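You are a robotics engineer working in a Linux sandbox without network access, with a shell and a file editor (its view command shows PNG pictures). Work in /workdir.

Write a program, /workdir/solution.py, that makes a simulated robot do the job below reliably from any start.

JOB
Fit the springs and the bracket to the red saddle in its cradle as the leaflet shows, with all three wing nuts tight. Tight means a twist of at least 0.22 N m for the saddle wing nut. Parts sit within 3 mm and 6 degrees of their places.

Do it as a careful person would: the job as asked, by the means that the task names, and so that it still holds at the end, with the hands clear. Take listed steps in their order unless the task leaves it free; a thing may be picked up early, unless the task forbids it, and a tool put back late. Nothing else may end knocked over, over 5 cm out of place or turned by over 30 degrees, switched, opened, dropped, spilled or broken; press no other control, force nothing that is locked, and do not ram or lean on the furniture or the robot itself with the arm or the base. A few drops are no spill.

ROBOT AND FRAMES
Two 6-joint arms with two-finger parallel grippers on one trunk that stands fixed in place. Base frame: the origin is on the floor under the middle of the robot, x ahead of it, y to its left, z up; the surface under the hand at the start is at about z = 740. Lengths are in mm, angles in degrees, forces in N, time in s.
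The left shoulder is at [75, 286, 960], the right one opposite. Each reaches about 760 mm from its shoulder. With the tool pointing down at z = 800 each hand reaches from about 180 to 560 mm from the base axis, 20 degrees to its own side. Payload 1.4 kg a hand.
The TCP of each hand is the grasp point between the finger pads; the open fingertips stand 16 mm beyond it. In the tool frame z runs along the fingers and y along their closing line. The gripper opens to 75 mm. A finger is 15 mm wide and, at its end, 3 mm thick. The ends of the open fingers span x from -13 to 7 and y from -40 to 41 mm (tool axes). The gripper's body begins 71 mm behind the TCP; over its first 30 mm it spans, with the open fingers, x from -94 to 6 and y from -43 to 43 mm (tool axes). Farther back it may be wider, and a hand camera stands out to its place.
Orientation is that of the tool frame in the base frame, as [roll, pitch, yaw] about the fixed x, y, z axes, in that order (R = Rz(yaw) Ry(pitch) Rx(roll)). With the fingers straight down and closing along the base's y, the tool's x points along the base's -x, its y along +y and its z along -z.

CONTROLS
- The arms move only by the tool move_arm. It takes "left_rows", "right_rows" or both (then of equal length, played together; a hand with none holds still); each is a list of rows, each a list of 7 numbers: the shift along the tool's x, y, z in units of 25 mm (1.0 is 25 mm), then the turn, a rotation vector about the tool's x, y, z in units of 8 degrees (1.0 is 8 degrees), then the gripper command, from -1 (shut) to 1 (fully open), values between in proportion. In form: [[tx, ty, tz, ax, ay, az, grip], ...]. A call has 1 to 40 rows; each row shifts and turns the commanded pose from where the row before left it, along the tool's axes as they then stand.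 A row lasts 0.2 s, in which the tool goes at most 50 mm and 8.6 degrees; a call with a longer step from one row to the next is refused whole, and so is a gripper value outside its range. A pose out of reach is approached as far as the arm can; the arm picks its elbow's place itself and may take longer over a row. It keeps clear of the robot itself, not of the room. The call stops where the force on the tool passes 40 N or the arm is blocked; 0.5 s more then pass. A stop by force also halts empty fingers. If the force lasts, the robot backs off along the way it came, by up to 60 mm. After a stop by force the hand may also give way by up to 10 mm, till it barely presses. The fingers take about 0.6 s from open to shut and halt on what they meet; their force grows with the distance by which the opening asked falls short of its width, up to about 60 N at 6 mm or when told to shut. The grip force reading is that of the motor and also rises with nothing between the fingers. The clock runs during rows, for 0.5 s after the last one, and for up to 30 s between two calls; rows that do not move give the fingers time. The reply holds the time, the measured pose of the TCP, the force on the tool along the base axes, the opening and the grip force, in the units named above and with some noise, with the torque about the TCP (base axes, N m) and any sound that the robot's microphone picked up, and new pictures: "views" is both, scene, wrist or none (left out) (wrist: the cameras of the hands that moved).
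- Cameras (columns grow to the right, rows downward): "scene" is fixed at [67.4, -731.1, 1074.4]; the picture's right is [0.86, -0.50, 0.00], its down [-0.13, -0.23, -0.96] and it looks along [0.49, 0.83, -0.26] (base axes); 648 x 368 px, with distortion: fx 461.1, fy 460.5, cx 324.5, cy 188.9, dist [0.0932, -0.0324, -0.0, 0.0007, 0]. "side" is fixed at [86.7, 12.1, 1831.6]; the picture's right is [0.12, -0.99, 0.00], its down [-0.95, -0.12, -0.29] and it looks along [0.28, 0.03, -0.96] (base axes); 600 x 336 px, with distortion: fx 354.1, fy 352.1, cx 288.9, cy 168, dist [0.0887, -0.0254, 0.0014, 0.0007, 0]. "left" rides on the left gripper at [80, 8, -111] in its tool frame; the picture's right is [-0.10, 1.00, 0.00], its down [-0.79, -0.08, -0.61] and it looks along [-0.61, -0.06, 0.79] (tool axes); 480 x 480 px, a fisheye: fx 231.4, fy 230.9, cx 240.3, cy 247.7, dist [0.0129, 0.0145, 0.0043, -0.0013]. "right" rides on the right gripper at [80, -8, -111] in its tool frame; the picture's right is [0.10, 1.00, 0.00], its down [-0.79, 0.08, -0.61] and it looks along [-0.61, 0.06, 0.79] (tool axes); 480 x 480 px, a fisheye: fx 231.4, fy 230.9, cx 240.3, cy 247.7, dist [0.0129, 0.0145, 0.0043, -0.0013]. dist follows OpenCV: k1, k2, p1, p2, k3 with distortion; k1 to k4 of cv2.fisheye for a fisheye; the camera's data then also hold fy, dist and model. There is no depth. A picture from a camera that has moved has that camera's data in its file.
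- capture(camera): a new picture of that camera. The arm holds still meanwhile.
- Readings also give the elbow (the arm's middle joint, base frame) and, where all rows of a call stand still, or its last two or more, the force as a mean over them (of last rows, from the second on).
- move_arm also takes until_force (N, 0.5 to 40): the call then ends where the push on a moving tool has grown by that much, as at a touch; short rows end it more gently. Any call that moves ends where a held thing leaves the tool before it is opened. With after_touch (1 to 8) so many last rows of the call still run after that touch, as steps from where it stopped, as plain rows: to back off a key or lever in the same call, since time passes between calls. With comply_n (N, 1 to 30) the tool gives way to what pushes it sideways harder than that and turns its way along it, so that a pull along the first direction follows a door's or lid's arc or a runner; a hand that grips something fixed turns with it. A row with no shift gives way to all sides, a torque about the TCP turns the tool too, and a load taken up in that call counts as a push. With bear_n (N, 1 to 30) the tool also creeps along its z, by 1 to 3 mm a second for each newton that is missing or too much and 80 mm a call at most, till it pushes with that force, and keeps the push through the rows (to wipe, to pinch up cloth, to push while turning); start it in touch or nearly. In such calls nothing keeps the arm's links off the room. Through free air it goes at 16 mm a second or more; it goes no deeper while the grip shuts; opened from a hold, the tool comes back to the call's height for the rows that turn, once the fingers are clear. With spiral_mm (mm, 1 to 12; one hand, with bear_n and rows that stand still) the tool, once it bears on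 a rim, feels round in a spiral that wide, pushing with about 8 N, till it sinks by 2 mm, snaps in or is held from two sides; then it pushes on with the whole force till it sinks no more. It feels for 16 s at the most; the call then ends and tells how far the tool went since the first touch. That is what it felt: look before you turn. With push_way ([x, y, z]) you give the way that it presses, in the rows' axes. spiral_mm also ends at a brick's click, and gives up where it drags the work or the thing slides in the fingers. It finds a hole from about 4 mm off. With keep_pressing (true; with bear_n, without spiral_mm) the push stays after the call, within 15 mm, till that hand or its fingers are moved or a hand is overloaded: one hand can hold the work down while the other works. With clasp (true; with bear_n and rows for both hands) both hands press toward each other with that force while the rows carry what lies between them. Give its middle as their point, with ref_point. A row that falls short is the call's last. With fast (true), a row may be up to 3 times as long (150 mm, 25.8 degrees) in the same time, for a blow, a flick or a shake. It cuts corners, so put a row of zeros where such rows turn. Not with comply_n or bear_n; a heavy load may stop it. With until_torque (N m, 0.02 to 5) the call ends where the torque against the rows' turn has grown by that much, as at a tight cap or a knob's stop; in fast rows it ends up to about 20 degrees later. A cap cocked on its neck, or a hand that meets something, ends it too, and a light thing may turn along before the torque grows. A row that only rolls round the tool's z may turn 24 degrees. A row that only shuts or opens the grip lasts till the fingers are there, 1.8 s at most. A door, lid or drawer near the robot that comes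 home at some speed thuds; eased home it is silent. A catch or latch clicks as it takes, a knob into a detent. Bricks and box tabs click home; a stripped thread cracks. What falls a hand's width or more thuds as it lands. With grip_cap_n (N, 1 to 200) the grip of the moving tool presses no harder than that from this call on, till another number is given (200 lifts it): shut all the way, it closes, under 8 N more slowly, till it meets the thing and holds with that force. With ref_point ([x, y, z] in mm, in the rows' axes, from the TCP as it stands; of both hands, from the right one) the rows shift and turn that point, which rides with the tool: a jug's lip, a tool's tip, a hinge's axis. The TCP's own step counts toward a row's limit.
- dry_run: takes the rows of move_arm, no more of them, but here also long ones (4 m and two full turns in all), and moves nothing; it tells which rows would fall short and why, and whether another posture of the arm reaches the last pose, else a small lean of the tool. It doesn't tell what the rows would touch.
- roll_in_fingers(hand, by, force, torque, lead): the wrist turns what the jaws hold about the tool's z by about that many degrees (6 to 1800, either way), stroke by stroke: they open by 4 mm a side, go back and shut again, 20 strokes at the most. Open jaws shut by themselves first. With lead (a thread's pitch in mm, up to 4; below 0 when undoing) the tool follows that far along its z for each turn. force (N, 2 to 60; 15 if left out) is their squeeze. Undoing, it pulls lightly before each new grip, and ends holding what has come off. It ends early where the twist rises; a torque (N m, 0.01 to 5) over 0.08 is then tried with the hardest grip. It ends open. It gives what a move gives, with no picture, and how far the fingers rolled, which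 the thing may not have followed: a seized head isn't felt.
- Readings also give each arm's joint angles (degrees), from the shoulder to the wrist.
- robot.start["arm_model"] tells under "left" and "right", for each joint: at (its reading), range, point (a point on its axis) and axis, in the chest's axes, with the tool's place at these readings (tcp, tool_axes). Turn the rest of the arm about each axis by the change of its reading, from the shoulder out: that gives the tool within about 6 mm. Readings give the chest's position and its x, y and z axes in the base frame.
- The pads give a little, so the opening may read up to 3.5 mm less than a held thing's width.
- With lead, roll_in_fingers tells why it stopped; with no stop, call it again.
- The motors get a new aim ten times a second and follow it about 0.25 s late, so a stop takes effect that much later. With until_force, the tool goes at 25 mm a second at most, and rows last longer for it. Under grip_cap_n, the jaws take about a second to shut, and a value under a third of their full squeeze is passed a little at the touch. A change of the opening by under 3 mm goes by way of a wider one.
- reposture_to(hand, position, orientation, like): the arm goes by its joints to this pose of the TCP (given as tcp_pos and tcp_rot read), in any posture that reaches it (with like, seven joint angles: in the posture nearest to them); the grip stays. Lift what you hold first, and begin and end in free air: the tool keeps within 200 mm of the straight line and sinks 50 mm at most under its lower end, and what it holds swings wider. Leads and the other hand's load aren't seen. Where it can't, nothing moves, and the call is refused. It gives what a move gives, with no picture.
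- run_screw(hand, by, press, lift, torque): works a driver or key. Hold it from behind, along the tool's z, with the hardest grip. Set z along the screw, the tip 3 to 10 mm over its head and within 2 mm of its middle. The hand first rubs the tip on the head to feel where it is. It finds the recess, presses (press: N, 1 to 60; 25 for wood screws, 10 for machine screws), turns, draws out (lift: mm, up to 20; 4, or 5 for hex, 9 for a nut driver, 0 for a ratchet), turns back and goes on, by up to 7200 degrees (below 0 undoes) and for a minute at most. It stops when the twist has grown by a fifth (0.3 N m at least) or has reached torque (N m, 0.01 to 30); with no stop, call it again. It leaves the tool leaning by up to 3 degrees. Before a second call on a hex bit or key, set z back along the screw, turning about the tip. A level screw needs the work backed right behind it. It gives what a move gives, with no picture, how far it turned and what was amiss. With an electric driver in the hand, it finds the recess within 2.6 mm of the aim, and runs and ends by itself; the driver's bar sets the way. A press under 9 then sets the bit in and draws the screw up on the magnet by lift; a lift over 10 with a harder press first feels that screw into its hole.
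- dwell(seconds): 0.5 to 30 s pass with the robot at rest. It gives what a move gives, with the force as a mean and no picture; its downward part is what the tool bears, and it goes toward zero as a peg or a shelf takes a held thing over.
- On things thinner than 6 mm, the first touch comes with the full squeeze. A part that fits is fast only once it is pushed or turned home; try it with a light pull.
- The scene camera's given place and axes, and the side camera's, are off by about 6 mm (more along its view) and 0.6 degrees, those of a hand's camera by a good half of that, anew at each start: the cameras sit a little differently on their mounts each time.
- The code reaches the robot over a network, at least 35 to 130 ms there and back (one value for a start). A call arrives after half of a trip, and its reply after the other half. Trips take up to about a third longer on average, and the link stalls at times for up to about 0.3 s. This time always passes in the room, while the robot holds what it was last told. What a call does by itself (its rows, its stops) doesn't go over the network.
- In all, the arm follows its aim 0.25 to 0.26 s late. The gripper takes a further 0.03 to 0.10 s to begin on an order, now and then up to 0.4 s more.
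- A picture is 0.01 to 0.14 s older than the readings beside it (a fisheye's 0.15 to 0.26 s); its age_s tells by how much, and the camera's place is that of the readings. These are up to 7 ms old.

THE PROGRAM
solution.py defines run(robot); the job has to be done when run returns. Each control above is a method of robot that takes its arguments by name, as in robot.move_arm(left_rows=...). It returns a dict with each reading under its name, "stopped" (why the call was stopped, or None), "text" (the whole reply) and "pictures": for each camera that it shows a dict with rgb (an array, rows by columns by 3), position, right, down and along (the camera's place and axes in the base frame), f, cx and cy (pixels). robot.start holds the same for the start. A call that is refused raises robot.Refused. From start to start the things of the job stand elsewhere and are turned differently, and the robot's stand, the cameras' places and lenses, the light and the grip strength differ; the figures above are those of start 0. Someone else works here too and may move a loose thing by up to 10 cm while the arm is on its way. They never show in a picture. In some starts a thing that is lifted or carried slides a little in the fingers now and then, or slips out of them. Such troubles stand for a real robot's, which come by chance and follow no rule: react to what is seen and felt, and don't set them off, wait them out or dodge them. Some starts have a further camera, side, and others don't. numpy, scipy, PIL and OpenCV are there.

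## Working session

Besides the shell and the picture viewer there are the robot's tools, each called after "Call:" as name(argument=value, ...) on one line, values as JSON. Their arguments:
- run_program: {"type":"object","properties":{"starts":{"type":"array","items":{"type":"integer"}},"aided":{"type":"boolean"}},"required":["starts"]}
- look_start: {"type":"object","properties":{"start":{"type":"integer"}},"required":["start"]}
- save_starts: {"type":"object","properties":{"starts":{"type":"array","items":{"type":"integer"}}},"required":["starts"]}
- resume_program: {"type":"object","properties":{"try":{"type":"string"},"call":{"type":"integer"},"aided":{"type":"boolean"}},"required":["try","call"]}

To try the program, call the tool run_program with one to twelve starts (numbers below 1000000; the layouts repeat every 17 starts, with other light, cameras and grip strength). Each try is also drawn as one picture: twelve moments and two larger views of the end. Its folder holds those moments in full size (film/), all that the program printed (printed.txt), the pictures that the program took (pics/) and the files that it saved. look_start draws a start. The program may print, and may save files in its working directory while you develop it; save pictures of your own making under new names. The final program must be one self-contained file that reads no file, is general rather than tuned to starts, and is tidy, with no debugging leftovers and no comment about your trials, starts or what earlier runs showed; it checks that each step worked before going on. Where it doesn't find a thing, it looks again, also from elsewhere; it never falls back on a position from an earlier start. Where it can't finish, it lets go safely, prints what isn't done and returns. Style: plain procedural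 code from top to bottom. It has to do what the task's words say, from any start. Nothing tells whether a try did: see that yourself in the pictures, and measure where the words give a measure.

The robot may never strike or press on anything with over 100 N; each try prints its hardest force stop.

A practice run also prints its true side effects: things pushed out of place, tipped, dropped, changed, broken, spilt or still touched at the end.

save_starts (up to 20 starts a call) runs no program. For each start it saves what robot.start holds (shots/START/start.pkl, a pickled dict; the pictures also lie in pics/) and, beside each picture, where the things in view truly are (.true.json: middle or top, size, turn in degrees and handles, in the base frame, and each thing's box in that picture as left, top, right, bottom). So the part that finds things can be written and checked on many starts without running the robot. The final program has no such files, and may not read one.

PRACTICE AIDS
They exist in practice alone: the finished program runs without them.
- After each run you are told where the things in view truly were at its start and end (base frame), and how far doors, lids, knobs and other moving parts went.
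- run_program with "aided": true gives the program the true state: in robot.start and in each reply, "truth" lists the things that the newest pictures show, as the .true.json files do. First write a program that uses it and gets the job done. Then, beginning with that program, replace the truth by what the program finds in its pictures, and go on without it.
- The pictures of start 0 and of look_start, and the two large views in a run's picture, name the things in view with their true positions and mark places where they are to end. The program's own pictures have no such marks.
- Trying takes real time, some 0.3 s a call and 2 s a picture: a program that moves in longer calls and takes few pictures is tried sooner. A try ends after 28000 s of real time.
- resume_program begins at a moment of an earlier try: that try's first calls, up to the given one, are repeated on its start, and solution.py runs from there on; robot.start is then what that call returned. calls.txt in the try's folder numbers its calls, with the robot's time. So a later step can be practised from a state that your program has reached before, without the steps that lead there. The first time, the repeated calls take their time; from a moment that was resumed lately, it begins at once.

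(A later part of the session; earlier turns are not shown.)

```bash
cd /workdir; cat src/40_parts.py src/45_finding.py
```

```text
# ---------------------------------------------------------------- the parts' shapes
# A part's frame lies in the middle of its underside, as fitted. Its round body is a list of tubes:
# (inner radius, outer radius below, outer radius above, z from, z to).

TUBES = {"pad": [(4.4, 16, 16, 0, 7), (4.4, 9.5, 9.5, 7, 10.5), (4.4, 9.5, 7.3, 10.5, 13)],
         "spring": [(10.5, 14, 14, 0, 40)],
         "spacer": [(10.3, 13, 13, 0, 43)],
         "cup": [(4.4, 7.3, 9.5, 0, 2.5), (4.4, 9.5, 9.5, 2.5, 7), (4.4, 15.5, 15.5, 7, 10)],
         "bracket": [(9, 11.2, 11.2, 4, 74)],
         "washer": [(4.5, 11, 11, 0, 2)],
         "nut": [(3.9, 8.5, 7.15, 0, 11)],
         "stud": [(0, 4, 4, -20, -1), (0, 4, 3, -1, 0)]}
WING = np.array([(7.5, 3.3), (15, 6.5), (19.5, 10), (20.5, 21), (18.5, 23), (14, 23), (11.5, 20.5), (7, 11)])
WING_THICKNESS, PLATE_THICKNESS = 3.8, 4.0
POST = np.array([0.0, -8.5])
PLATE = np.array([(15, -130), (15, 55), (74, 55), (74, 85), (-74, 85), (-74, 55), (-15, 55), (-15, -130)], float)

TWO_WAY = ("spring", "spacer", "washer")
COUNTS = {"pad": 3, "spring": 2, "spacer": 1, "cup": 2, "bracket": 1, "washer": 3, "nut": 3}
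WEIGHTS = {"spring": 0.4, "spacer": 0.5, "cup": 0.3, "bracket": 3.5, "nut": 0.2}

# The known parts, each with its kind and pose; one that is fitted also names its stud.
parts = []


def within(polygon, u, v):
    inside = np.zeros(np.shape(u), bool)
    for (u0, v0), (u1, v1) in zip(polygon, np.roll(polygon, 1, axis=0)):
        if v0 != v1:
            inside ^= ((v0 > v) != (v1 > v)) & (u < u0 + (v - v0) * (u1 - u0) / (v1 - v0))
    return inside


def solid(kind, points):
    x, y, z = np.moveaxis(points, -1, 0)
    r = np.hypot(x, y)
    inside = np.zeros(r.shape, bool)
    for hole, below, above, z0, z1 in TUBES[kind]:
        inside |= (z >= z0) & (z <= z1) & (r >= hole) & (r <= below + (z - z0) / (z1 - z0) * (above - below))
    if kind == "nut":
        inside |= (np.abs(y) < WING_THICKNESS / 2) & within(WING, np.abs(x), z)
    if kind == "bracket":
        holes = np.any([np.hypot(x - u, y - v) < 5 for u, v in STUDS - POST], axis=0)
        inside |= (z >= 0) & (z <= PLATE_THICKNESS) & within(PLATE, x, y) & ~holes
    return inside


def circle(count):
    turn = np.arange(count) * 2 * np.pi / count
    return np.c_[np.cos(turn), np.sin(turn), 0 * turn]


@cache
def skin(kind, spacing):
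    """Points all over a part's surface."""
    points = []
    for hole, below, above, z0, z1 in TUBES[kind]:
        corners = [(hole, z0), (below, z0), (above, z1), (hole, z1)]
        for r, z in np.vstack([corners, polyline(corners + corners[:1], spacing)[0]]):
            points.append(r * circle(int(6.3 * r / spacing) + 4) + z * UP)
    if kind in ("nut", "bracket"):
        polygon = WING if kind == "nut" else PLATE
        flat = level_grid(polygon.min(0), polygon.max(0), 0, spacing).reshape(-1, 3)[:, :2]
        flat = np.vstack([flat[within(polygon, *flat.T)], polygon, polyline([*polygon, polygon[0]], spacing)[0]])
        if kind == "nut":
            points += [np.insert(flat * [side, 1], 1, y * WING_THICKNESS / 2, axis=1)
                       for side in (-1, 1) for y in np.linspace(-1, 1, int(WING_THICKNESS / spacing) + 2)]
            points.append(below * circle(24) + z1 * UP)
        else:
            points += [np.insert(flat, 2, z, axis=1) for z in (0, PLATE_THICKNESS)]
    return np.vstack(points)


def height_of(kind):
    return WING[:, 1].max() if kind == "nut" else TUBES[kind][-1][4]


def hole_of(kind):
    """The hole that goes on its stud first."""
    return np.r_[STUDS[NOSE] - POST, 0] if kind == "bracket" else np.zeros(3)


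def middle(part):
    return apply(part["pose"], UP * height_of(part["kind"]) / 2)


def part_outline(kind, eye):
    """The edges of a part that show from eye: a dark part's contour, and a metal part's rims too."""
    channel = "dark" if kind == "pad" else "colour"
    edges = []
    for hole, below, above, z0, z1 in TUBES[kind]:
        for r, z, face in ((below, z0, -1), (above, z1, 1)):
            ring = circle(int(2 * r) + 8)
            sight = unit(eye - r * ring - z * UP)
            end_shows = face * sight[:, 2] > 0
            side_shows = (sight * (ring + UP * (below - above) / (z1 - z0))).sum(1) > 0
            rim = end_shows & (kind not in ("pad", "bracket", "stud"))
            keep = rim | ((end_shows != side_shows) & (channel == "dark" or z1 - z0 > 3 or kind == "stud"))
            edges.append(np.c_[r * ring + z * UP, np.cross(UP, ring), ring + 0.3 * face * UP, rim][keep])
            ring = circle(int(2 * hole) + 8)
            if rim.all() and face * sight[0, 2] > 0.3:
                edges.append(np.c_[hole * ring + z * UP, np.cross(UP, ring), 0.3 * face * UP - ring, ring[:, 2] + 1])
        for side in (-1, 1) if z1 - z0 > 3 and np.hypot(*eye[:2]) > 0.25 * abs(eye[2]) else ():
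            out = rot(UP * side * np.degrees(np.arccos(min(1, below / np.hypot(*eye[:2]))))) @ unit(eye * [1, 1, 0])
            points, tangents = polyline([below * out + z0 * UP, above * out + z1 * UP], 2.5)
            edges.append(np.c_[points, tangents, 0 * points + out, 0 * points[:, 0]])
    if kind == "nut":
        for side in (-1, 1):
            points, tangents = polyline(np.insert(WING * [side, 1], 1, 0, axis=1), 2.5)
            out = side * np.cross([0, 1, 0], tangents)
            face = -np.sign(((eye - points) * out).sum(1) * eye[1])[:, None] * np.array([0, 1, 0])
            edges.append(np.c_[points + face * WING_THICKNESS / 2, tangents, out + face, 0 * points[:, 0]])
    if kind == "bracket":
        lines = [polyline(np.insert([*PLATE, PLATE[0]], 2, 0, axis=1), 5)]
        lines += [(5 * circle(12) + [*(hole - POST), 0], np.cross(circle(12), UP)) for hole in STUDS]
        for points, tangents in lines:
            out = np.cross(tangents, UP)
            face = -np.sign(((eye - points) * out).sum(1))[:, None] * UP
            edges.append(np.c_[points + (face + UP) * PLATE_THICKNESS / 2, tangents, out + face, 0 * points[:, 0]])
    points, tangents, outward, rim = np.split(np.vstack(edges), [3, 6, 9], axis=1)
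    steps = np.r_[0.3, 0.7, np.arange(1.2, 110 if kind == "bracket" else 45, 1.2)]
    sight = unit(eye - points)[:, None] * steps[:, None]
    beside = (points + 0.5 * unit(outward))[:, None]
    keep = ~solid(kind, beside + sight).any(1) & ((rim[:, 0] > 0) | ~solid(kind, beside - sight).any(1))
    keep &= ~solid(kind, points + 0.2 * outward * [-1, -1, 1]) | (rim[:, 0] == 0)
    return [(points[keep], tangents[keep], outward[keep], channel)]


def map_obstacles(without=(0, 0), wary=False):
    """Bring the height maps up to date: with every thing as it is, and with every thing widened.
    What stands at the place without is left out; wary allows for parts that are not known."""
    heights = bench["heights"].copy()
    spared = local(bench["frame"], [*without[:2], 0])[:2]
    for stud in STUDS[np.linalg.norm(STUDS - spared, axis=1) > 8]:
        cv2.circle(heights, np.int32(stud - MAP_LOW + 0.5)[::-1].tolist(), 4, STUD_TOP, -1)
    for part in parts:
        if np.linalg.norm(local(bench["frame"], part["pose"][0])[:2] - spared) > 8:
            points = local(bench["frame"], apply(part["pose"], skin(part["kind"], 0.8)))
            cells = np.int32(np.clip(points[:, :2], MAP_LOW, MAP_HIGH - 1) - MAP_LOW + 0.5)
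            np.maximum.at(heights, tuple(cells.T), np.float32(points[:, 2]))
    bench["blocks"] = cv2.dilate(heights, np.ones((19, 19)))
    if wary:
        y = np.arange(MAP_LOW[1], MAP_HIGH[1])
        heights = np.maximum(heights, np.float32(TABLE_TOP + np.where((y < -430) | (y > 170), 75, 53)))
    bench["near"] = cv2.dilate(heights, np.ones((5, 5)))
    bench["wide"] = cv2.dilate(heights, cv2.getStructuringElement(cv2.MORPH_ELLIPSE, (23, 23)))


# ---------------------------------------------------------------- finding parts in pictures

# Each kind's map of evidence, and how much a wood-like look counts against it: steel mirrors the wood.
LOOKS = {"pad": (0, 0.4), "cup": (1, 0.3), "spring": (3, 0.8), "spacer": (2, 0.15), "washer": (2, 1.0),
         "nut": (2, 0.12), "bracket": (3, 1.0), "any": (3, 1.0)}
PATCH_STEP = 1.5


def evidence(picture):
    """Maps that are positive where the picture shows something black, brass, steel or any of these,
    negative where it shows the wood or the saddle, and zero where the background is unknown."""
    if "evidence" not in picture:
        size = picture["open"].shape
        pixels = np.stack(np.meshgrid(np.arange(1.5, size[1], 4), np.arange(1.5, size[0], 4)), axis=-1)
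        ground = height_at(on_level(picture, pixels, TABLE_TOP + 5))
        tall = cv2.dilate(bench["heights"], np.ones((19, 19)))
        for z in np.arange(TABLE_TOP, picture["camera"][0][2], 25):
            ground[height_at(on_level(picture, pixels, z), tall) > max(z, RIM_TOP + 2)] = 0
        ground = cv2.resize(ground, size[::-1], interpolation=cv2.INTER_NEAREST)
        known = cv2.erode(picture["open"] * (ground > 0), np.ones((5, 5))) > 0
        light = cv2.dilate(ground, np.ones((15, 15))) > TABLE_TOP
        shades = np.log(picture["smooth"] / np.float32(255 * 128) + 0.04)
        warmth, green = shades @ np.float32([1, 0, -1]), shades @ np.float32([-0.7, 1, -0.3])
        maps = np.zeros((*size, 4), np.float32)
        for region in (known & light, known & ~light):
            wood = region & (ground < PAN_TOP) & (green > -0.15)
            if wood.sum() > 500:
                greener = green[region] - np.median(green[wood])
                odd = np.maximum(1 - warmth[region] / np.median(warmth[wood]), 0) / 0.25 + greener / 0.04 - 1.3
                black = (np.median(shades[wood, 1]) - shades[region, 1] - 0.45) / 0.15
                brass = (greener - 0.075) / 0.025
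                looks = np.c_[np.maximum(black, -0.3), brass, np.minimum(-brass, np.maximum(-black, 0.4)), odd]
                maps[region] = np.minimum(looks, odd[:, None])
        picture["evidence"] = np.int16(100 * np.clip(maps, -1, 1))
    return picture["evidence"]


def likeness(picture, kind, points):
    value = sample(evidence(picture), project(picture, points))[..., LOOKS[kind][0]] / np.float32(100)
    return np.maximum(value, LOOKS[kind][1] * value)


def silhouette(picture, part):
    mask = np.zeros_like(picture["open"])
    pixels = np.int32(np.clip(project(picture, apply(part["pose"], skin(part["kind"], 0.8))) + 0.5, 0, len(mask) - 1))
    mask[pixels[:, 1], pixels[:, 0]] = 1
    return cv2.morphologyEx(mask, cv2.MORPH_CLOSE, np.ones((3, 3)))


def explain(pictures, part):
    """Take a known part out of the pictures' evidence."""
    for picture in pictures:
        maps, covered = evidence(picture), cv2.dilate(silhouette(picture, part), np.ones((5, 5))) > 0
        maps[covered & (maps[..., 3] > 0)] = 0


def best_views(pictures, place, count=6):
    """The nearest pictures that show the place, from as many sides as can be."""
    ring = place + 20 * circle(12)
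    sights = np.array([place - picture["camera"][0] for picture in pictures])
    shown = np.array([(likeness(picture, "any", ring) != 0).mean() for picture in pictures])
    merit, chosen = (shown > 0.3) * shown / np.linalg.norm(sights, axis=1), []
    while len(chosen) < count and merit.max() > 0:
        chosen.append(merit.argmax())
        merit *= np.minimum(1, 0.6 + angle(sights, sights[chosen[-1]]) / 50)
        merit[chosen[-1]] = 0
    return [pictures[i] for i in chosen]


@cache
def attitudes(kind):
    """The orientations in which a loose part may lie, the upright ones first."""
    found = []
    for tilt in np.arange(0, 91 if kind in TWO_WAY else 181, 22.5):
        for heading in np.linspace(0, 360, int(15.5 * np.sin(np.radians(tilt))) + 1, endpoint=False):
            found += [rot(heading * UP) @ rot([0, tilt, 0]) @ rot(spin * UP)
                      for spin in range(0, 180, 180 if kind != "nut" else 30 if tilt else 15)]
    return np.array(found)


@cache
def filling(kind):
    """Points all through a part, a little short of its surface."""
    points = np.moveaxis(np.mgrid[-21:21.1:1.2, -21:21.1:1.2, 1:height_of(kind):1.3], 0, 3).reshape(-1, 3)
    return points[solid(kind, points[:, None] + 0.35 * np.vstack([np.eye(3), -np.eye(3)])).all(1)]


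def resting_heights(bodies, spots):
    """How high the middle of each body lies when it is lowered onto the bench at each spot."""
    ground = height_at(spots.mean(0) + level_grid([-64, -64], [65, 65], 0), bench["ground"])
    if np.ptp(ground) == 0:
        return np.tile(ground.max() - bodies[..., 2].min(1), (len(spots), 1))
    cells = np.int32(np.round(bodies[..., :2])) @ [129, 1]
    return np.array([(ground.ravel()[cells + start] - bodies[..., 2]).max(1)
                     for start in np.int32(np.round(spots - spots.mean(0))[:, :2] + 64) @ [129, 1]])


def match_shape(kind, place, views, turns, reach):
    """For each spot within reach of the place and each orientation: where the part's middle would
    rest, and the area of its silhouette that looks like it."""
    centre = UP * height_of(kind) / 2
    flat = level_grid(place[:2] - reach, place[:2] + reach + 1, 0, 2.0).reshape(-1, 3)
    heights = resting_heights((skin(kind, 5) - centre) @ np.swapaxes(turns, 1, 2), flat)
    spots = np.float32(flat[:, None] + (heights[..., None] if reach else place[2]) * UP)
    bodies = np.float32(filling(kind) - centre) @ np.float32(np.swapaxes(turns, 1, 2))
    half, origin = int(np.linalg.norm(bodies[0], axis=1).max() * 1.15 / PATCH_STEP) + 1, spots.mean((0, 1), float)
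    gain = 0.0
    for view in views:
        sight = origin - view["camera"][0]
        axes = swing(UP, sight)

        def cells(offsets, limit):
            u, v, depth = np.moveaxis(offsets @ np.float32(axes / [PATCH_STEP, PATCH_STEP, np.linalg.norm(sight)]), 2, 0)
            row, column = (np.int32(np.clip(w / (1 + depth), -limit, limit) + (limit + 0.5)) for w in (u, v))
            return row * (2 * limit + 1) + column

        side = PATCH_STEP * (half + reach)
        patch = likeness(view, kind, origin + level_grid([-side] * 2, [side + 1] * 2, 0, PATCH_STEP) @ axes.T)
        shapes = np.zeros((len(turns), (2 * half + 1) ** 2), np.float32)
        np.put_along_axis(shapes, cells(bodies, half), 1, axis=1)
        windows = np.lib.stride_tricks.sliding_window_view(patch, (2 * half + 1,) * 2).reshape(-1, shapes.shape[1])
        gain = gain + np.take_along_axis(windows @ shapes.T, cells(spots - np.float32(origin), reach), axis=0)
    return spots, gain * PATCH_STEP ** 2 / len(views)


def tilt_of(part):
    tilt = angle(part["pose"][1][:, 2], UP)
    return min(tilt, 180 - tilt) if part["kind"] in TWO_WAY else tilt


def toppled(kind, pose, floor):
    """The pose in which the part comes to rest on a level floor."""
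    if angle(pose[1][:, 2], UP) < 30:
        return np.r_[pose[0][:2], floor], swing(pose[1][:, 2], UP) @ pose[1]
    centre, turn = UP * height_of(kind) / 2, pose[1]
    body = skin(kind, 3) - centre
    for step in np.repeat([4, 2, 1], [12, 3, 3]):
        turn = max([turn] + [rot(step * way) @ turn for way in circle(12)], key=lambda t: (body @ t[2]).min())
    return np.r_[apply(pose, centre)[:2], floor - (body @ turn[2]).min()] - turn @ centre, turn


def refine(kind, pose, views, floor=None):
    """The part fitted to the edges in the pictures: at rest on a level floor, or else leaning on a step."""
    spread = [3, 3, 1.5, 10, 10, 10]
    if floor:
        pose, spread = toppled(kind, pose, floor), [3, 3, 1e-3, 1e-3, 1e-3, 10]
    pose, support = fit_pose(partial(part_outline, kind), pose, views, spread, [5, 4, 3, 2, 1.5])
    if kind in TWO_WAY and pose[1][2, 2] < 0:
        pose = compose(pose, (height_of(kind) * UP, rot([180, 0, 0])))
    return {"kind": kind, "pose": pose, "support": support, "floor": floor}


def likely_area(part, views):
    return match_shape(part["kind"], middle(part), views, part["pose"][1][None], 0)[1].item()


def prior(part):
    """How likely a part is to lie like this: it has to rest on the bench, and most stand upright."""
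    body = apply(part["pose"], skin(part["kind"], 3))
    gaps = body[:, 2] - height_at(body)
    feet = np.float32(body[gaps < 2.5, :2])
    if len(feet) < 3 or cv2.pointPolygonTest(cv2.convexHull(feet), middle(part)[:2], True) < -2:
        return 0.7
    return np.interp(tilt_of(part), [0.1, 1, 125, 150], [1.2, 1, 1, 0.8])


def roughness(part, views):
    """How much the brightness varies along a tube: a spring's coils show, the spacer is smooth."""
    lines = apply(part["pose"], (9 * circle(16))[:, None] + np.arange(4, 37, 1.5)[:, None] * UP)
    shades = [np.log(colours(view, project(view, lines))[..., 2] + 0.1) for view in views]
    return np.median(np.abs(np.diff(shades, 2, axis=2)))


def identify(place, kinds, pictures):
    """The part, of one of these kinds, that the pictures show near the place, or None."""
    views, guesses, found = best_views(pictures, place), [], []
    for kind in kinds if len(views) > 1 else ():
        turns = attitudes(kind)
        spots, gain = match_shape(kind, place, views, turns, 14)
        upright = turns[:, 2, 2] > 0.999
        for spot, turn in {np.unravel_index(choice.argmax(), gain.shape) for choice in (gain, gain * upright)}:
            pose = spots[spot, turn] - turns[turn][:, 2] * height_of(kind) / 2, turns[turn]
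            guesses.append((gain[spot, turn] * (1 + 0.2 * upright[turn]), kind, pose))
    guesses.sort(key=lambda guess: -guess[0])
    for gain, kind, pose in guesses[:5]:
        if gain > max(50, 0.7 * guesses[0][0]):
            body = apply(pose, skin(kind, 3))
            ground = height_at(body, bench["ground"])
            floors = [ground[(body[:, 2] - ground).argmin()]]
            if np.ptp(height_at(body[body[:, 2] < ground + 12, None] + 2 * circle(4))) > 1:
                floors.append(None)
            found += [refine(kind, pose, views, floor) for floor in floors]
    for part in found:
        if part["kind"] in ("spring", "spacer"):
            kind = "spring" if roughness(part, views) > 0.016 else "spacer"
            part.update(refine(kind, part["pose"], views, part["floor"]))
        part["area"] = likely_area(part, views)
        part["merit"] = part["area"] * (0.3 + part["support"]) * prior(part)
    best = max(found, key=lambda part: part["merit"], default=None)
    if best is None or best["support"] < 0.17 or best["area"] < 30:
        return None
    return dict(best, rough=roughness(best, views))


def find_bracket(pictures):
    """A list with the bracket, empty if the pictures don't show it."""
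    grid = level_grid(bench["frame"][0][:2] - 280, bench["frame"][0][:2] + [300, 600], TABLE_TOP + PLATE_THICKNESS, 4.0)
    votes, seen = np.zeros(grid.shape[:2]), 0.05
    for picture in pictures:
        odd = likeness(picture, "bracket", grid)
        weight = (200 / np.linalg.norm(grid - picture["camera"][0], axis=2)) ** 4
        votes, seen = votes + weight * odd, seen + weight * (odd != 0)
    pose = place_shape(PLATE, votes / seen, grid, 0.55)
    if pose is None:
        return []
    part = refine("bracket", pose, best_views(pictures, pose[0] + TABLE_TOP * UP, 3), TABLE_TOP)
    return [dict(part, checked=True)] if part["support"] > 0.25 else []


def find_parts(pictures, kinds, near=None):
    """All the parts of these kinds that the pictures show, anywhere or near a place."""
    flat = apply(bench["frame"], level_grid([TABLE_FRONT, -620], [TABLE_BACK, 440], 0, 3.0))
    flat[..., 2] = height_at(flat)
    layers = np.array([flat + z * UP for z in (3, 12, 38)])
    untried, found = np.tile((flat[..., 2] > 0) & (flat[..., 2] <= PAN_TOP), (3, 1, 1)), []
    if near is not None:
        untried &= np.linalg.norm((flat - near)[..., :2], axis=2) < 130
    while untried.any():
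        places, votes, seen = layers[untried], 0.0, 0.3
        for picture in pictures:
            odd = likeness(picture, "any", places)
            weight = 200 / np.linalg.norm(places - picture["camera"][0], axis=1)
            votes, seen = votes + weight ** 2 * odd, seen + weight ** 2 * (odd != 0)
        filled = np.zeros(untried.shape, np.float32)
        filled[untried] = np.maximum(votes / seen, 0) * (seen > 1)
        untried &= filled > 0
        mass = cv2.GaussianBlur(np.moveaxis(filled, 0, 2), (0, 0), 2.5)
        if mass.max() < 0.12:
            break
        row, column, layer = np.unravel_index(mass.argmax(), mass.shape)
        place = layers[layer, row, column]
        part = identify(place, kinds, pictures)
        untried &= np.linalg.norm(layers - place, axis=3) > 12
        if part:
            found.append(part)
            explain(pictures, part)
    return found
```

```bash
cd /workdir; cat src/50_motion.py src/60_plan.py
```

```text
# ---------------------------------------------------------------- moving an arm
# "aim" is the commanded posture. A moving joint trails it by FRICTION degrees; a joint that is
# held back pushes with STIFFNESS N m for each further degree.

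FRICTION = np.array([0.3, 0.55, 0.38, 0.33, 0.33, 0.33])
STIFFNESS = np.radians([80.0, 80, 80, 10, 10, 10])
PARKED = {"left": np.array([35.0, -10, 95, 75, 0, 0]), "right": np.array([-35.0, -10, 95, 75, 0, 0])}
STRETCHED_ELBOW = 45.0


def take_readings(reply):
    for hand in HANDS:
        axes = Rotation.from_euler("xyz", reply[hand + "_tcp_rot"], degrees=True).as_matrix()
        arms[hand].update(q=inverse(hand, (np.array(reply[hand + "_tcp_pos"]), axes)),
                          angles=list(reply[hand + "_joint angles"]), width=reply[hand + "_gripper_width"],
                          force=np.array(reply[hand + "_wrist_force"]), torque=np.array(reply[hand + "_wrist_torque"]))


def joints(hand):
    arm = arms[hand]
    return arm["q"] - arm["error"][12:18] * arm["slack"]


def tool_pose(hand, q=None):
    return true_tool(hand, joints(hand) if q is None else q, 0, arms[hand]["error"])


def posture(hand, pose):
    """The joint angles that truly put the tool at this pose."""
    error = arms[hand]["error"]
    q = inverse(hand, shifted(pose, -error[24:])) - error[:6]
    return q - error[6:12] * gravity_torque(hand, q - error[6:12] * gravity_torque(hand, q))


def joint_room(hand, poses):
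    """How many degrees the joints are from their limits, for a pose or a stack of them."""
    error = arms[hand]["error"]
    q = inverse(hand, shifted(poses, -error[24:])) - error[:6]
    return np.minimum(q - JOINT_LOW, JOINT_HIGH - q).min(-1)


def set_aim(robot, hand, q):
    """Command this posture outright: rows are relative, so the aim drifts a little with each move."""
    arm = arms[hand]
    position, axes = forward(hand, np.clip(q, JOINT_LOW, JOINT_HIGH))
    arm.update(aim=q, moves=0)
    with suppress(robot.Refused):
        take_readings(robot.reposture_to(hand=hand, position=position.tolist(), like=arm["angles"],
                                         orientation=Rotation.from_matrix(axes).as_euler("xyz", degrees=True).tolist()))
        arm["aim"] = np.clip(q, JOINT_LOW, JOINT_HIGH)


def track_slack(arm, start, aims):
    """Follow each motor through its backlash, on its way from start to where it is read now."""
    motors = [start]
    for aim in aims:
        motors.append(np.clip(motors[-1], aim - FRICTION / 2, aim + FRICTION / 2))
    steps = np.diff(motors, axis=0)
    shares = np.abs(steps) + 1e-6
    for step in steps + (arm["q"] - motors[-1]) * shares / shares.sum(0):
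        arm["slack"] = np.clip(arm["slack"] + step / np.maximum(arm["error"][12:18], 0.02), -1, 1)


def play(robot, hand, path, opening=None, **options):
    """Command the postures of the path, one row each, with more rows where a step is too long."""
    arm = arms[hand]
    arm["opening"] = arm["opening"] if opening is None else opening
    grip = float(np.clip(2 * arm["opening"] / FULL_OPENING - 1, -1, 1))
    rows, aims, pose, todo = [], [arm["aim"]], forward(hand, arm["aim"]), list(path)
    while todo:
        following = forward(hand, todo[0])
        shift, turn = local(pose, following[0]), rotvec(pose[1].T @ following[1])
        pieces = int(max(np.linalg.norm(shift) / 49, np.linalg.norm(turn) / 8.5)) + 1
        if pieces > 1:
            todo[:1] = np.linspace(aims[-1], todo[0], pieces + 1)[1:]
            continue
        rows.append([float(v) for v in (*shift / 25, *turn / 8, grip)])
        aims.append(todo.pop(0))
        pose = following
    for first in range(0, len(rows), 40):
        start = arm["q"]
        reply = robot.move_arm(**{hand + "_rows": rows[first:first + 40]}, **options)
        take_readings(reply)
        if reply["stopped"] or "out of reach" in reply["text"]:
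            set_aim(robot, hand, arm["q"])
            return False
        track_slack(arm, start, aims[first + 1:first + 41])
        arm.update(aim=aims[min(first + 40, len(rows))], moves=arm["moves"] + 1)
    return True


def set_fingers(robot, hand, opening, **options):
    play(robot, hand, [arms[hand]["aim"]] * 2, opening, **options)
    return arms[hand]["width"]


def jacobian(hand, q, point=np.zeros(3)):
    """How far a point of the tool goes for one radian of each joint."""
    tool, points, axes = chain(hand, q)
    return np.cross(axes, apply(tool, point) - points)


def working_point(hand):
    """The point, in the tool's frame, at which the hand pushes: the held part's hole, or the fingertips."""
    held = arms[hand]["held"]
    return apply(held["hold"], hole_of(held["kind"])) if held else TIP * UP


def leaning(hand, q, force):
    """How far the joints' aims have to lead for the hand to bear its load and push with this force."""
    torque, held = jacobian(hand, q, working_point(hand)) @ force, arms[hand]["held"]
    if held:
        torque += WEIGHTS.get(held["kind"], 0) * jacobian(hand, q, held["hold"][0])[:, 2]
    return arms[hand]["trim"] + torque / 1000 / STIFFNESS


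def follow(robot, hand, poses, push=np.zeros(3), opening=None, **options):
    """Take the tool through the poses, one row each, with each joint's aim leading by its friction.
    push is the force for the tool to exert, throughout or at each pose."""
    trailing, path = joints(hand), []
    for pose, force in zip(poses, np.broadcast_to(push, (len(poses), 3))):
        q = posture(hand, pose)
        trailing = np.clip(trailing, q - 0.3, q + 0.3)
        path.append(q + FRICTION * np.tanh((q - trailing) / 0.12) + leaning(hand, q, force))
    return play(robot, hand, np.clip(path, JOINT_LOW - 2, JOINT_HIGH + 2), opening, **options)


def straight(start, goal, speed):
    """Poses along a straight line, slowing down toward its end."""
    shift, turn = goal[0] - start[0], rotvec(goal[1] @ start[1].T)
    count = int(max(np.linalg.norm(shift), 2 * np.linalg.norm(turn)) / (0.13 * speed)) + 2
    return [(start[0] + t * shift, rot(t * turn) @ start[1]) for t in np.sin(np.linspace(0, np.pi / 2, count + 1)[1:])]


def glide(robot, hand, goal, speed=50.0, **options):
    return follow(robot, hand, straight(tool_pose(hand), goal, speed), **options)


def settle(robot, hand, goal, within=1.0):
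    """Glide to a pose in free air, and trim the joints' aims by what they fall short."""
    arm, point = arms[hand], working_point(hand)
    for _ in range(4):
        glide(robot, hand, goal, 40)
        arm["trim"] = np.clip(arm["trim"] + 0.5 * (posture(hand, goal) - joints(hand)), -1, 1)
        if np.linalg.norm((apply(goal, point) - apply(tool_pose(hand), point))[:2]) < within:
            break


def relax(robot, hand, push=np.zeros(3), opening=None):
    """Stay in place, and push with no more than this force."""
    return play(robot, hand, [arms[hand]["q"] + leaning(hand, arms[hand]["q"], push)] * 2, opening)


def take_picture(robot, hand):
    arm = arms[hand]
    if arm["q"][2] < STRETCHED_ELBOW:
        take_readings(robot.dwell(seconds=1))
    shot = robot.capture(camera=hand)["pictures"][hand]
    return make_picture(hand, shot, arm["q"], arm["slack"], arm["width"])


@cache
def tool_points(width):
    """Points on the ends of the fingers, and points on the rest of the hand and its camera."""
    heights, front, back, thick = np.array(FINGER_SECTIONS[::-1]).T

    def fingers(levels, spacing):
        return [(x, side * (width / 2 + y), z) for z in levels for side in (-1, 1)
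                for rear in [np.interp(z, heights, back)] for y in (0, np.interp(z, heights, thick))
                for x in np.linspace(rear, np.interp(z, heights, front), int((6 - rear) / spacing) + 2)]

    body = [(x, y, z) for x in np.linspace(-94, 8, 6) for y in np.linspace(-50, 50, 6) for z in (-68, -100)]
    camera = [(80 + 19 * np.sin(a), y, -111 + 19 * np.cos(a)) for a in np.arange(-1.2, 3, 0.6) for y in (-18, 0, 18)]
    bar = [(x, y, -125) for x in (20, 40, 60) for y in (-15, 15)]
    return np.array(fingers((TIP, 12, 7, 1, -6, -14), 5)), np.array(fingers((-28, -44, -60), 18) + body + camera + bar)


def clearance(poses, width, load=None):
    """For a stack of tool poses: the least height of the fingers' ends and the load over the things
    on the bench, and that of the rest of the hand."""
    ends, rest = tool_points(width)
    gaps = []
    for points, heights in ((ends if load is None else np.vstack([ends, load]), "near"), (rest, "wide")):
        places = poses[0][:, None] + points @ np.swapaxes(poses[1], 1, 2)
        gaps.append((places[..., 2] - height_at(places, bench[heights])).min(1))
    return gaps


def stack(poses):
    return np.array([pose[0] for pose in poses]), np.array([pose[1] for pose in poses])


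def raised(hand, q, by):
    """The posture with the hand lifted from the shoulder by about so much."""
    points = chain(hand, q)[1]
    lift = np.degrees(by / np.linalg.norm(points[3] - points[1]))
    return np.clip(q + lift * np.array([0, -1, 0, 0.8, 0, 0]), JOINT_LOW, JOINT_HIGH)


def route(hand, goal, width):
    """The corners of the lowest path to the posture that stays well clear of the things on the bench."""
    start, held = arms[hand]["aim"], arms[hand]["held"]
    ends, rest = tool_points(width)
    points = np.vstack([ends[::3], rest] + ([apply(held["hold"], skin(held["kind"], 8))] if held else []))

    def gaps(a, b):
        path = np.linspace(a, b, int(np.abs(b - a).max() / 1.5) + 2)
        places = np.array([apply(tool_pose(hand, q), points) for q in path])
        return (places[..., 2] - height_at(places, bench["wide"])).min(1)

    lifts = (0, 25, 50, 80, 120, 170)
    ways_out = [[raised(hand, q, by) for by in lifts] for q in (start, goal)]
    dips = [[min(gap.min() - min(gap[0] - 2, 12), 0) for gap in map(partial(gaps, ways[0]), ways)] for ways in ways_out]
    best = None
    for first, second in sorted(np.ndindex(len(lifts), len(lifts)), key=sum):
        corners = [start, ways_out[0][first], ways_out[1][second], goal]
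        margin = min(12 + np.abs(goal - start).max(), 32)
        spare = min(gaps(*corners[1:3]).min() - margin, 0) + dips[0][first] + dips[1][second]
        if best is None or spare > best[0] + 1:
            best = spare, corners
        if spare >= 0:
            break
    return best[1]


def paced(hand, corners):
    """Rows that speed up and slow down smoothly from each corner to the next."""
    path = []
    for a, b in zip(corners, corners[1:]):
        length = max(np.abs(b - a).max() / 5.5, np.linalg.norm(forward(hand, b)[0] - forward(hand, a)[0]) / 35)
        length *= np.interp(min(a[2], b[2]), [JOINT_LOW[2], STRETCHED_ELBOW], [2.5, 1])
        if length > 0.01:
            steps = np.minimum(np.hanning(int(length) + 4)[1:-1], 0.6)
            path += list(a + np.outer(np.cumsum(steps) / steps.sum(), b - a))
    return path + [corners[-1]] * 2


def travel(robot, hand, goal, opening=None):
    """Go to a posture through free air, after the other arm has made room."""
    other = HANDS[hand == "left"]
    if np.abs(arms[other]["aim"] - PARKED[other]).max() > 3:
        play(robot, other, paced(other, route(other, PARKED[other], arms[other]["width"])))
    if arms[hand]["moves"] > 12:
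        set_aim(robot, hand, arms[hand]["aim"])
    corners = route(hand, goal, max(arms[hand]["width"], opening or 0))
    return play(robot, hand, paced(hand, corners), opening)


# ---------------------------------------------------------------- planning grips and placings
# A hold is a part's pose in the frame of the tool.

# The band of each part that the fingers take, as (radius, z from, z to).
BANDS = {"pad": (16, 0, 7), "spring": (14, 18, 40), "spacer": (13, 21, 43), "cup": (15.5, 7, 10),
         "bracket": (11.2, 14, 38), "washer": (11, 0, 2), "nut": (8.5, 1, 11)}
# The height of each part's underside when it is fitted, and the tilt from which it falls back upright.
SEATS = {"pad": 758, "spring": 765, "spacer": 765, "cup": 798, "bracket": 808, "washer": 812, "nut": 814}
STEADY = {"pad": 40, "spring": 12, "spacer": 12, "cup": 20, "bracket": 4, "washer": 50, "nut": 26}
TIPPING = {"pad": 22, "cup": 22, "washer": 22, "bracket": 15}
TILTS = np.arange(-55, 76, 2.5)
HOVER = 30.0
NOSE = 2
NUT_START, NUT_OPENING, PITCH = 70, 62, 1.25
RAKE = 55

failed_grips = []


def stud_top(stud):
    return apply(bench["saddle"], [*STUDS[stud], STUD_TOP])


def reach_to(hand, places):
    return np.linalg.norm((places - BASE[hand])[..., :2], axis=-1)


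def heading_to(hand, place):
    return np.degrees(np.arctan2(*(place - BASE[hand])[1::-1]))


def nearest_hand(place):
    return min(HANDS, key=lambda hand: reach_to(hand, place))


def pinches(kind, closing):
    """The ways to pinch a part along about this line of its own frame: the line that the part
    offers, half its width there, and points midway between the places that the fingers meet."""
    radius, low, high = BANDS[kind]
    across, height = unit(closing * [1, 1, 0]), height_of(kind)
    band, wing = (np.outer(np.linspace(*span, 5), UP) for span in ((low, high), (13, 22)))
    found = [(across, radius, band)] if kind != "nut" or abs(across[0]) < 0.2 else []
    if kind in ("spring", "spacer"):
        found.append((UP, height / 2, (radius - 2) * circle(8) + height / 2 * UP))
    if kind == "nut":
        found += [(np.eye(3)[0], WING[:, 0].max(), wing)]
        found += [(np.eye(3)[1], WING_THICKNESS / 2, wing[-1:] + [x, 0, 0]) for x in (-16, 16)]
    return [(line * np.sign(line @ closing), half, points) for line, half, points in found if abs(line @ closing) > 0.91]


def depth_in_fingers(poses, points):
    """For a stack of tool poses: how far inside the finger's face the best of the points lies."""
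    x, _, z = np.moveaxis((points - poses[0][:, None]) @ poses[1], 2, 0)
    _, front, back, _ = FINGER_SECTIONS[0]
    return np.minimum(np.minimum(TIP - z, front - x), 0.77 * (x - back) + 0.64 * (TIP - z)).max(1)


def ease(hand, poses, rise):
    """A score of how easily the arm takes these poses and rises from them; below 0 it cannot."""
    room = np.minimum(joint_room(hand, poses), joint_room(hand, shifted(poses, rise * UP)))
    return np.minimum(room - 1, 0.5 + 0.1 * np.minimum(room, 32))


def comfort(hand, poses, opening, rise, overlap):
    """A score of each of a stack of tool poses: -inf if the arm can't take it, if the hand meets
    something, or if the fingertips go deeper into something than by the overlap."""
    score = ease(hand, poses, rise)
    near = score > 0
    ends, rest = clearance((poses[0][near], poses[1][near]), opening)
    score[near] += np.where((ends > -overlap) & (rest > 3), 0.1 * np.minimum(rest, 20) + 0.1 * np.minimum(ends, 0), -np.inf)
    return np.where(near, score, -np.inf)


def fingers_at(place, yaw, tilts):
    """A stack of tool poses with the fingers closing level and their lowest point at the place."""
    axes = rot(yaw * UP) @ np.array([pointing(0, tilt) for tilt in tilts])
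    tips = np.c_[5.6 * np.clip(tilts / 40, -1.15, 1), 0 * tilts, 0 * tilts + TIP]
    return place - (axes @ tips[..., None])[..., 0], axes


def times_failed(poses):
    """For a stack of tool poses: how often a grip much like it has failed."""
    return sum((np.linalg.norm(poses[0] - position, axis=1) < 12) & ((poses[1] * axes).sum((1, 2)) > 2.85)
               for position, axes in failed_grips)


def grips(part, hand):
    """The ways to take the part, best first, and of those that give the same hold only the best."""
    kind, pose, found = part["kind"], part["pose"], {}
    for yaw in np.arange(0, 360, 5.0) + yaw_of(pose):
        ahead, closing, _ = rot(yaw * UP).T
        for line, half, points in pinches(kind, closing @ pose[1]):
            line, points = pose[1] @ line, apply(pose, points)
            centre, skew = points.mean(0), angle(line, closing)
            opening = round(2 * half + 14 + 0.4 * skew)
            aligned = turned(pose, rotvec(swing(line, closing)), centre)
            shallow = points[:, 2].max() - centre[2] - 5
            for way, offset in enumerate((-9 * UP, shallow * UP, 3 * ahead - 9 * UP, -3 * ahead - 9 * UP)):
                poses = fingers_at(centre + offset, yaw, TILTS)
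                if joint_room(hand, poses).max() < 0:
                    continue
                ends, rest = clearance(poses, opening)
                lift = np.maximum(np.where(ends < 2, -ends, 0), 4 - rest)
                poses = shifted(poses, np.outer(lift, UP))
                depth = np.minimum(*(depth_in_fingers(poses, points + side * half * line) for side in (-1, 1)))
                easy = ease(hand, poses, HOVER + 5)
                score = (np.minimum(depth, 5.5) + easy + 0.1 * np.minimum(rest + lift, 20)
                         - 0.04 * np.abs(TILTS - 5) - 0.2 * skew - 0.5 * (way > 0) - 2 * times_failed(poses))
                for i in np.flatnonzero((depth > 1.2) & (easy > 0)):
                    tool = poses[0][i], poses[1][i]
                    hold = compose(invert(tool), aligned)
                    key = (*np.round(hold[0] / 3), *np.round(hold[1][:, 0 if kind == "bracket" else 2] * 30), half, i)
                    if key not in found or score[i] > found[key]["score"]:
                        found[key] = {"hand": hand, "tool": tool, "hold": hold, "opening": opening, "width": 2 * half,
                                      "touch": ends[i] + lift[i] < 0.1, "score": score[i]}
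    return sorted(found.values(), key=lambda grip: -grip["score"])


def threading(kind, hold):
    """How a held part is tipped to catch a stud: its hole, its low side and the angle, in its own frame."""
    toward_wrist = local(hold, -TOOL) + 8 * hold[1][0]
    low = unit(np.cross(UP, hold[1][1]))
    low = unit(hole_of(kind)) if kind == "bracket" else low * np.sign(low @ toward_wrist)
    return hole_of(kind), low, TIPPING.get(kind, 0)


def tipped(pose, hole, low, by):
    return turned(pose, by * pose[1] @ np.cross(UP, low), apply(pose, hole))


def fitting(hand, kind, hold, opening, stud):
    """The score of the best way to fit a part that is held so, and the part's pose on the stud's top."""
    if kind == "bracket":
        tops = stack([compose(bench["saddle"], (np.r_[POST, STUD_TOP], np.eye(3)))])
    else:
        tops = stack([(stud_top(stud), rot(yaw * UP)) for yaw in range(0, 360, 10)])
    top = np.zeros(3), np.eye(3)
    moves = [top, tipped(top, *threading(kind, hold)), shifted(top, (max(SEATS[kind], 765) - STUD_TOP) * UP)]
    if kind == "nut":
        moves = [(top[0], rot(-share * NUT_START * UP)) for share in (0, 0.5, 1)]
    score = np.inf
    for move in moves:
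        tool = compose(move, invert(hold))
        score = np.minimum(score, comfort(hand, (tops[0] + tops[1] @ tool[0], tops[1] @ tool[1]), opening, 22, 7))
        if score.max() < 0:
            break
    best = score.argmax()
    return score[best] - 0.08 * angle(hold[1][:, 2], [-0.1, 0, -1]), (tops[0][best], tops[1][best])


def free_spots(kind, hands):
    """(score, place) of some level, open places on the bench that are handy for one of these hands."""
    grid = apply(bench["frame"], level_grid([TABLE_FRONT - 10, -500], [TABLE_BACK, 440], 0, 4.0))
    inland = local(bench["frame"], grid)[..., 0] > TABLE_FRONT + 55
    grid[..., 2] = height_at(grid, bench["near"])
    size, room = 125 if kind == "bracket" else 22, np.full(grid.shape[:2], -np.inf)
    for level in (TABLE_TOP, BOARD_TOP):
        flat, clear = (4 * cv2.distanceTransform(np.uint8(np.abs(grid[..., 2] - level) < step), cv2.DIST_L2, 5)
                       for step in (1, 13))
        room = np.where(inland & (flat > size), 0.1 * np.minimum(flat - size, 14) + 0.05 * np.minimum(clear, 70), room)
    spots = []
    for hand in hands:
        score = room - np.maximum(np.abs(reach_to(hand, grid) - 400) - 70, 0) / 25
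        for _ in range(4):
            best = np.unravel_index(score.argmax(), score.shape)
            if np.isfinite(score[best]):
                spots.append((room[best] - max(abs(reach_to(hands[0], grid[best]) - 400) - 70, 0) / 25, grid[best]))
                score[np.linalg.norm(grid - grid[best], axis=2) < 45] = -np.inf
    return spots


def releases(kind, hold, opening):
    """(score, tilt of the tool, height of the part's middle) of the best ways to set a held part down."""
    ups = np.array([pointing(0, tilt)[2] for tilt in TILTS])
    centre = apply(hold, height_of(kind) / 2 * UP)
    body, ends, rest = (((centre - points) @ ups.T).max(0) for points in (apply(hold, skin(kind, 5)), *tool_points(opening)))
    height = np.max([body, ends - 1, rest + 4], axis=0)
    tilt = angle(ups, hold[1][:, 2])
    tilt = np.minimum(tilt, 180 - tilt) if kind in TWO_WAY else tilt
    score = -np.where(tilt < STEADY[kind], 5 * tilt / STEADY[kind], 12 + 0.1 * tilt + 0.5 * body) - 0.7 * (height - body)
    score[height - body > 9] = -np.inf
    return [(score[i], TILTS[i], height[i]) for i in np.argsort(-score)[:2] if np.isfinite(score[i])]


def setting_down(hand, kind, hold, opening, release, spots):
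    """The score of the best of the spots for this release, and the tool's pose there."""
    score, tilt, height = release
    axes = np.tile([pointing(yaw, tilt) for yaw in range(0, 360, 15)], (len(spots), 1, 1))
    merit, places = (np.repeat(values, 24, axis=0) for values in zip(*spots))
    poses = places + height * UP - axes @ apply(hold, height_of(kind) / 2 * UP), axes
    merit = merit + comfort(hand, poses, opening, HOVER + 15, 2)
    if kind == "bracket":
        merit -= angle(axes @ hold[1][:, 0], bench["saddle"][1][:, 0]) / 20
    return score + merit.max(), (poses[0][merit.argmax()], axes[merit.argmax()])


def staging(kind, ways, stud):
    """Of these grips, the best for standing the part up within easy reach: (score, grip, tool's pose)."""
    spots = {hand: free_spots(kind, (nearest_hand(stud_top(stud)), hand)) for hand in {grip["hand"] for grip in ways}}
    pairs = [(grip, release) for grip in ways if spots[grip["hand"]]
             for release in releases(kind, grip["hold"], grip["opening"])]
    best = -np.inf, None, None
    for grip, release in sorted(pairs, key=lambda pair: -pair[0]["score"] - pair[1][0])[:150]:
        if grip["score"] + release[0] + 9.7 > best[0]:
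            score, pose = setting_down(grip["hand"], kind, grip["hold"], grip["opening"], release, spots[grip["hand"]])
            best = max(best, (score + grip["score"], grip, pose), key=lambda plan: plan[0])
    return best


def stands_level(part):
    feet = apply(part["pose"], min(BANDS[part["kind"]][0], 13) * circle(12))
    return tilt_of(part) < 1 and np.abs(height_at(feet) - feet[:, 2]).max() < 2


def plan_for(part, stud, detour):
    """(score, grip, whether the part can go straight on the stud); no grip if the fingers can't take it.
    detour is the cost of setting the part down on the way."""
    kind = part["kind"]
    map_obstacles(part["pose"][0])
    ways = sorted((grip for hand in HANDS for grip in grips(part, hand)), key=lambda grip: -grip["score"])
    score, grip, _ = staging(kind, ways, stud)
    best = score - detour, grip, False
    map_obstacles(stud_top(stud))
    for grip in ways if stands_level(part) else ():
        if grip["score"] + 5.7 > best[0] and grip["width"] == 2 * BANDS[kind][0]:
            score = grip["score"] + fitting(grip["hand"], kind, grip["hold"], grip["opening"], stud)[0]
            best = max(best, (score, grip, True), key=lambda plan: plan[0])
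    map_obstacles()
    return best


def raking(part):
    """(hand, tool's pose, direction) for dragging a part with the shut fingertips over its top, or None."""
    map_obstacles(part["pose"][0])
    hand, centre, body = nearest_hand(middle(part)), middle(part), apply(part["pose"], skin(part["kind"], 3))
    choices = np.array(list(product(range(-60, 61, 10), range(10, 76, 5), range(-105, 106, 15), range(0, 22, 3))))
    heading, beyond = rot(heading_to(hand, centre) * UP), choices[:, 3:]
    axes = heading @ np.array([pointing(*choice[:3]) for choice in choices])
    ahead = unit(axes[:, :, 2] * [1, 1, 0])
    tips = centre * [1, 1, 0] + beyond * ahead
    behind = ((tips[:, None] - body) * ahead[:, None]).sum(2)
    slope = -axes[:, 2:, 2] / np.linalg.norm(axes[:, :2, 2], axis=1, keepdims=True)
    tips[:, 2] = np.where(behind > -2, body[:, 2] - slope * np.maximum(behind, 0), body[:, 2].min()).max(1) + 3
    poses = tips - TIP * axes[:, :, 2], axes
    score = np.min([comfort(hand, shifted(poses, -drag * ahead - 3 * UP), 0, HOVER, 6) for drag in (0, RAKE / 2, RAKE)], 0)
    best = (score + 0.4 * np.minimum(beyond[:, 0], 15) - 0.02 * np.abs(choices[:, 0]) - times_failed(poses)).argmax()
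    map_obstacles()
    return (hand, (poses[0][best], axes[best]), -ahead[best]) if np.isfinite(score[best]) else None


def over_nut(place, yaw, tilt):
    """The tool's pose with the fingers round a nut whose underside is at the place."""
    positions, axes = fingers_at(place + 3 * UP, yaw, np.array([tilt]))
    return positions[0], axes[0]


def wrenching(stud):
    """(hand, tilt, least yaw, greatest yaw) with which the nut on this stud is turned in the longest strokes."""
    place, best = stud_top(stud), (-np.inf,)
    map_obstacles(place)
    for hand, tilt in product(HANDS, range(10, 56, 5)):
        yaws = heading_to(hand, place) + np.arange(-180, 181, 5)
        poses = stack([over_nut(np.r_[place[:2], SEATS["nut"]], yaw, tilt) for yaw in yaws])
        score = comfort(hand, poses, NUT_OPENING, HOVER + 8, 3)
        for stroke in (90, 180):
            worst = np.lib.stride_tricks.sliding_window_view(score, stroke // 5 + 1).min(1)
            least = yaws[worst.argmax()]
            best = max(best, (worst.max() + stroke / 60 - 0.03 * abs(tilt - 15), hand, tilt, least, least + stroke))
    map_obstacles()
    return best[1:] if np.isfinite(best[0]) else None
```

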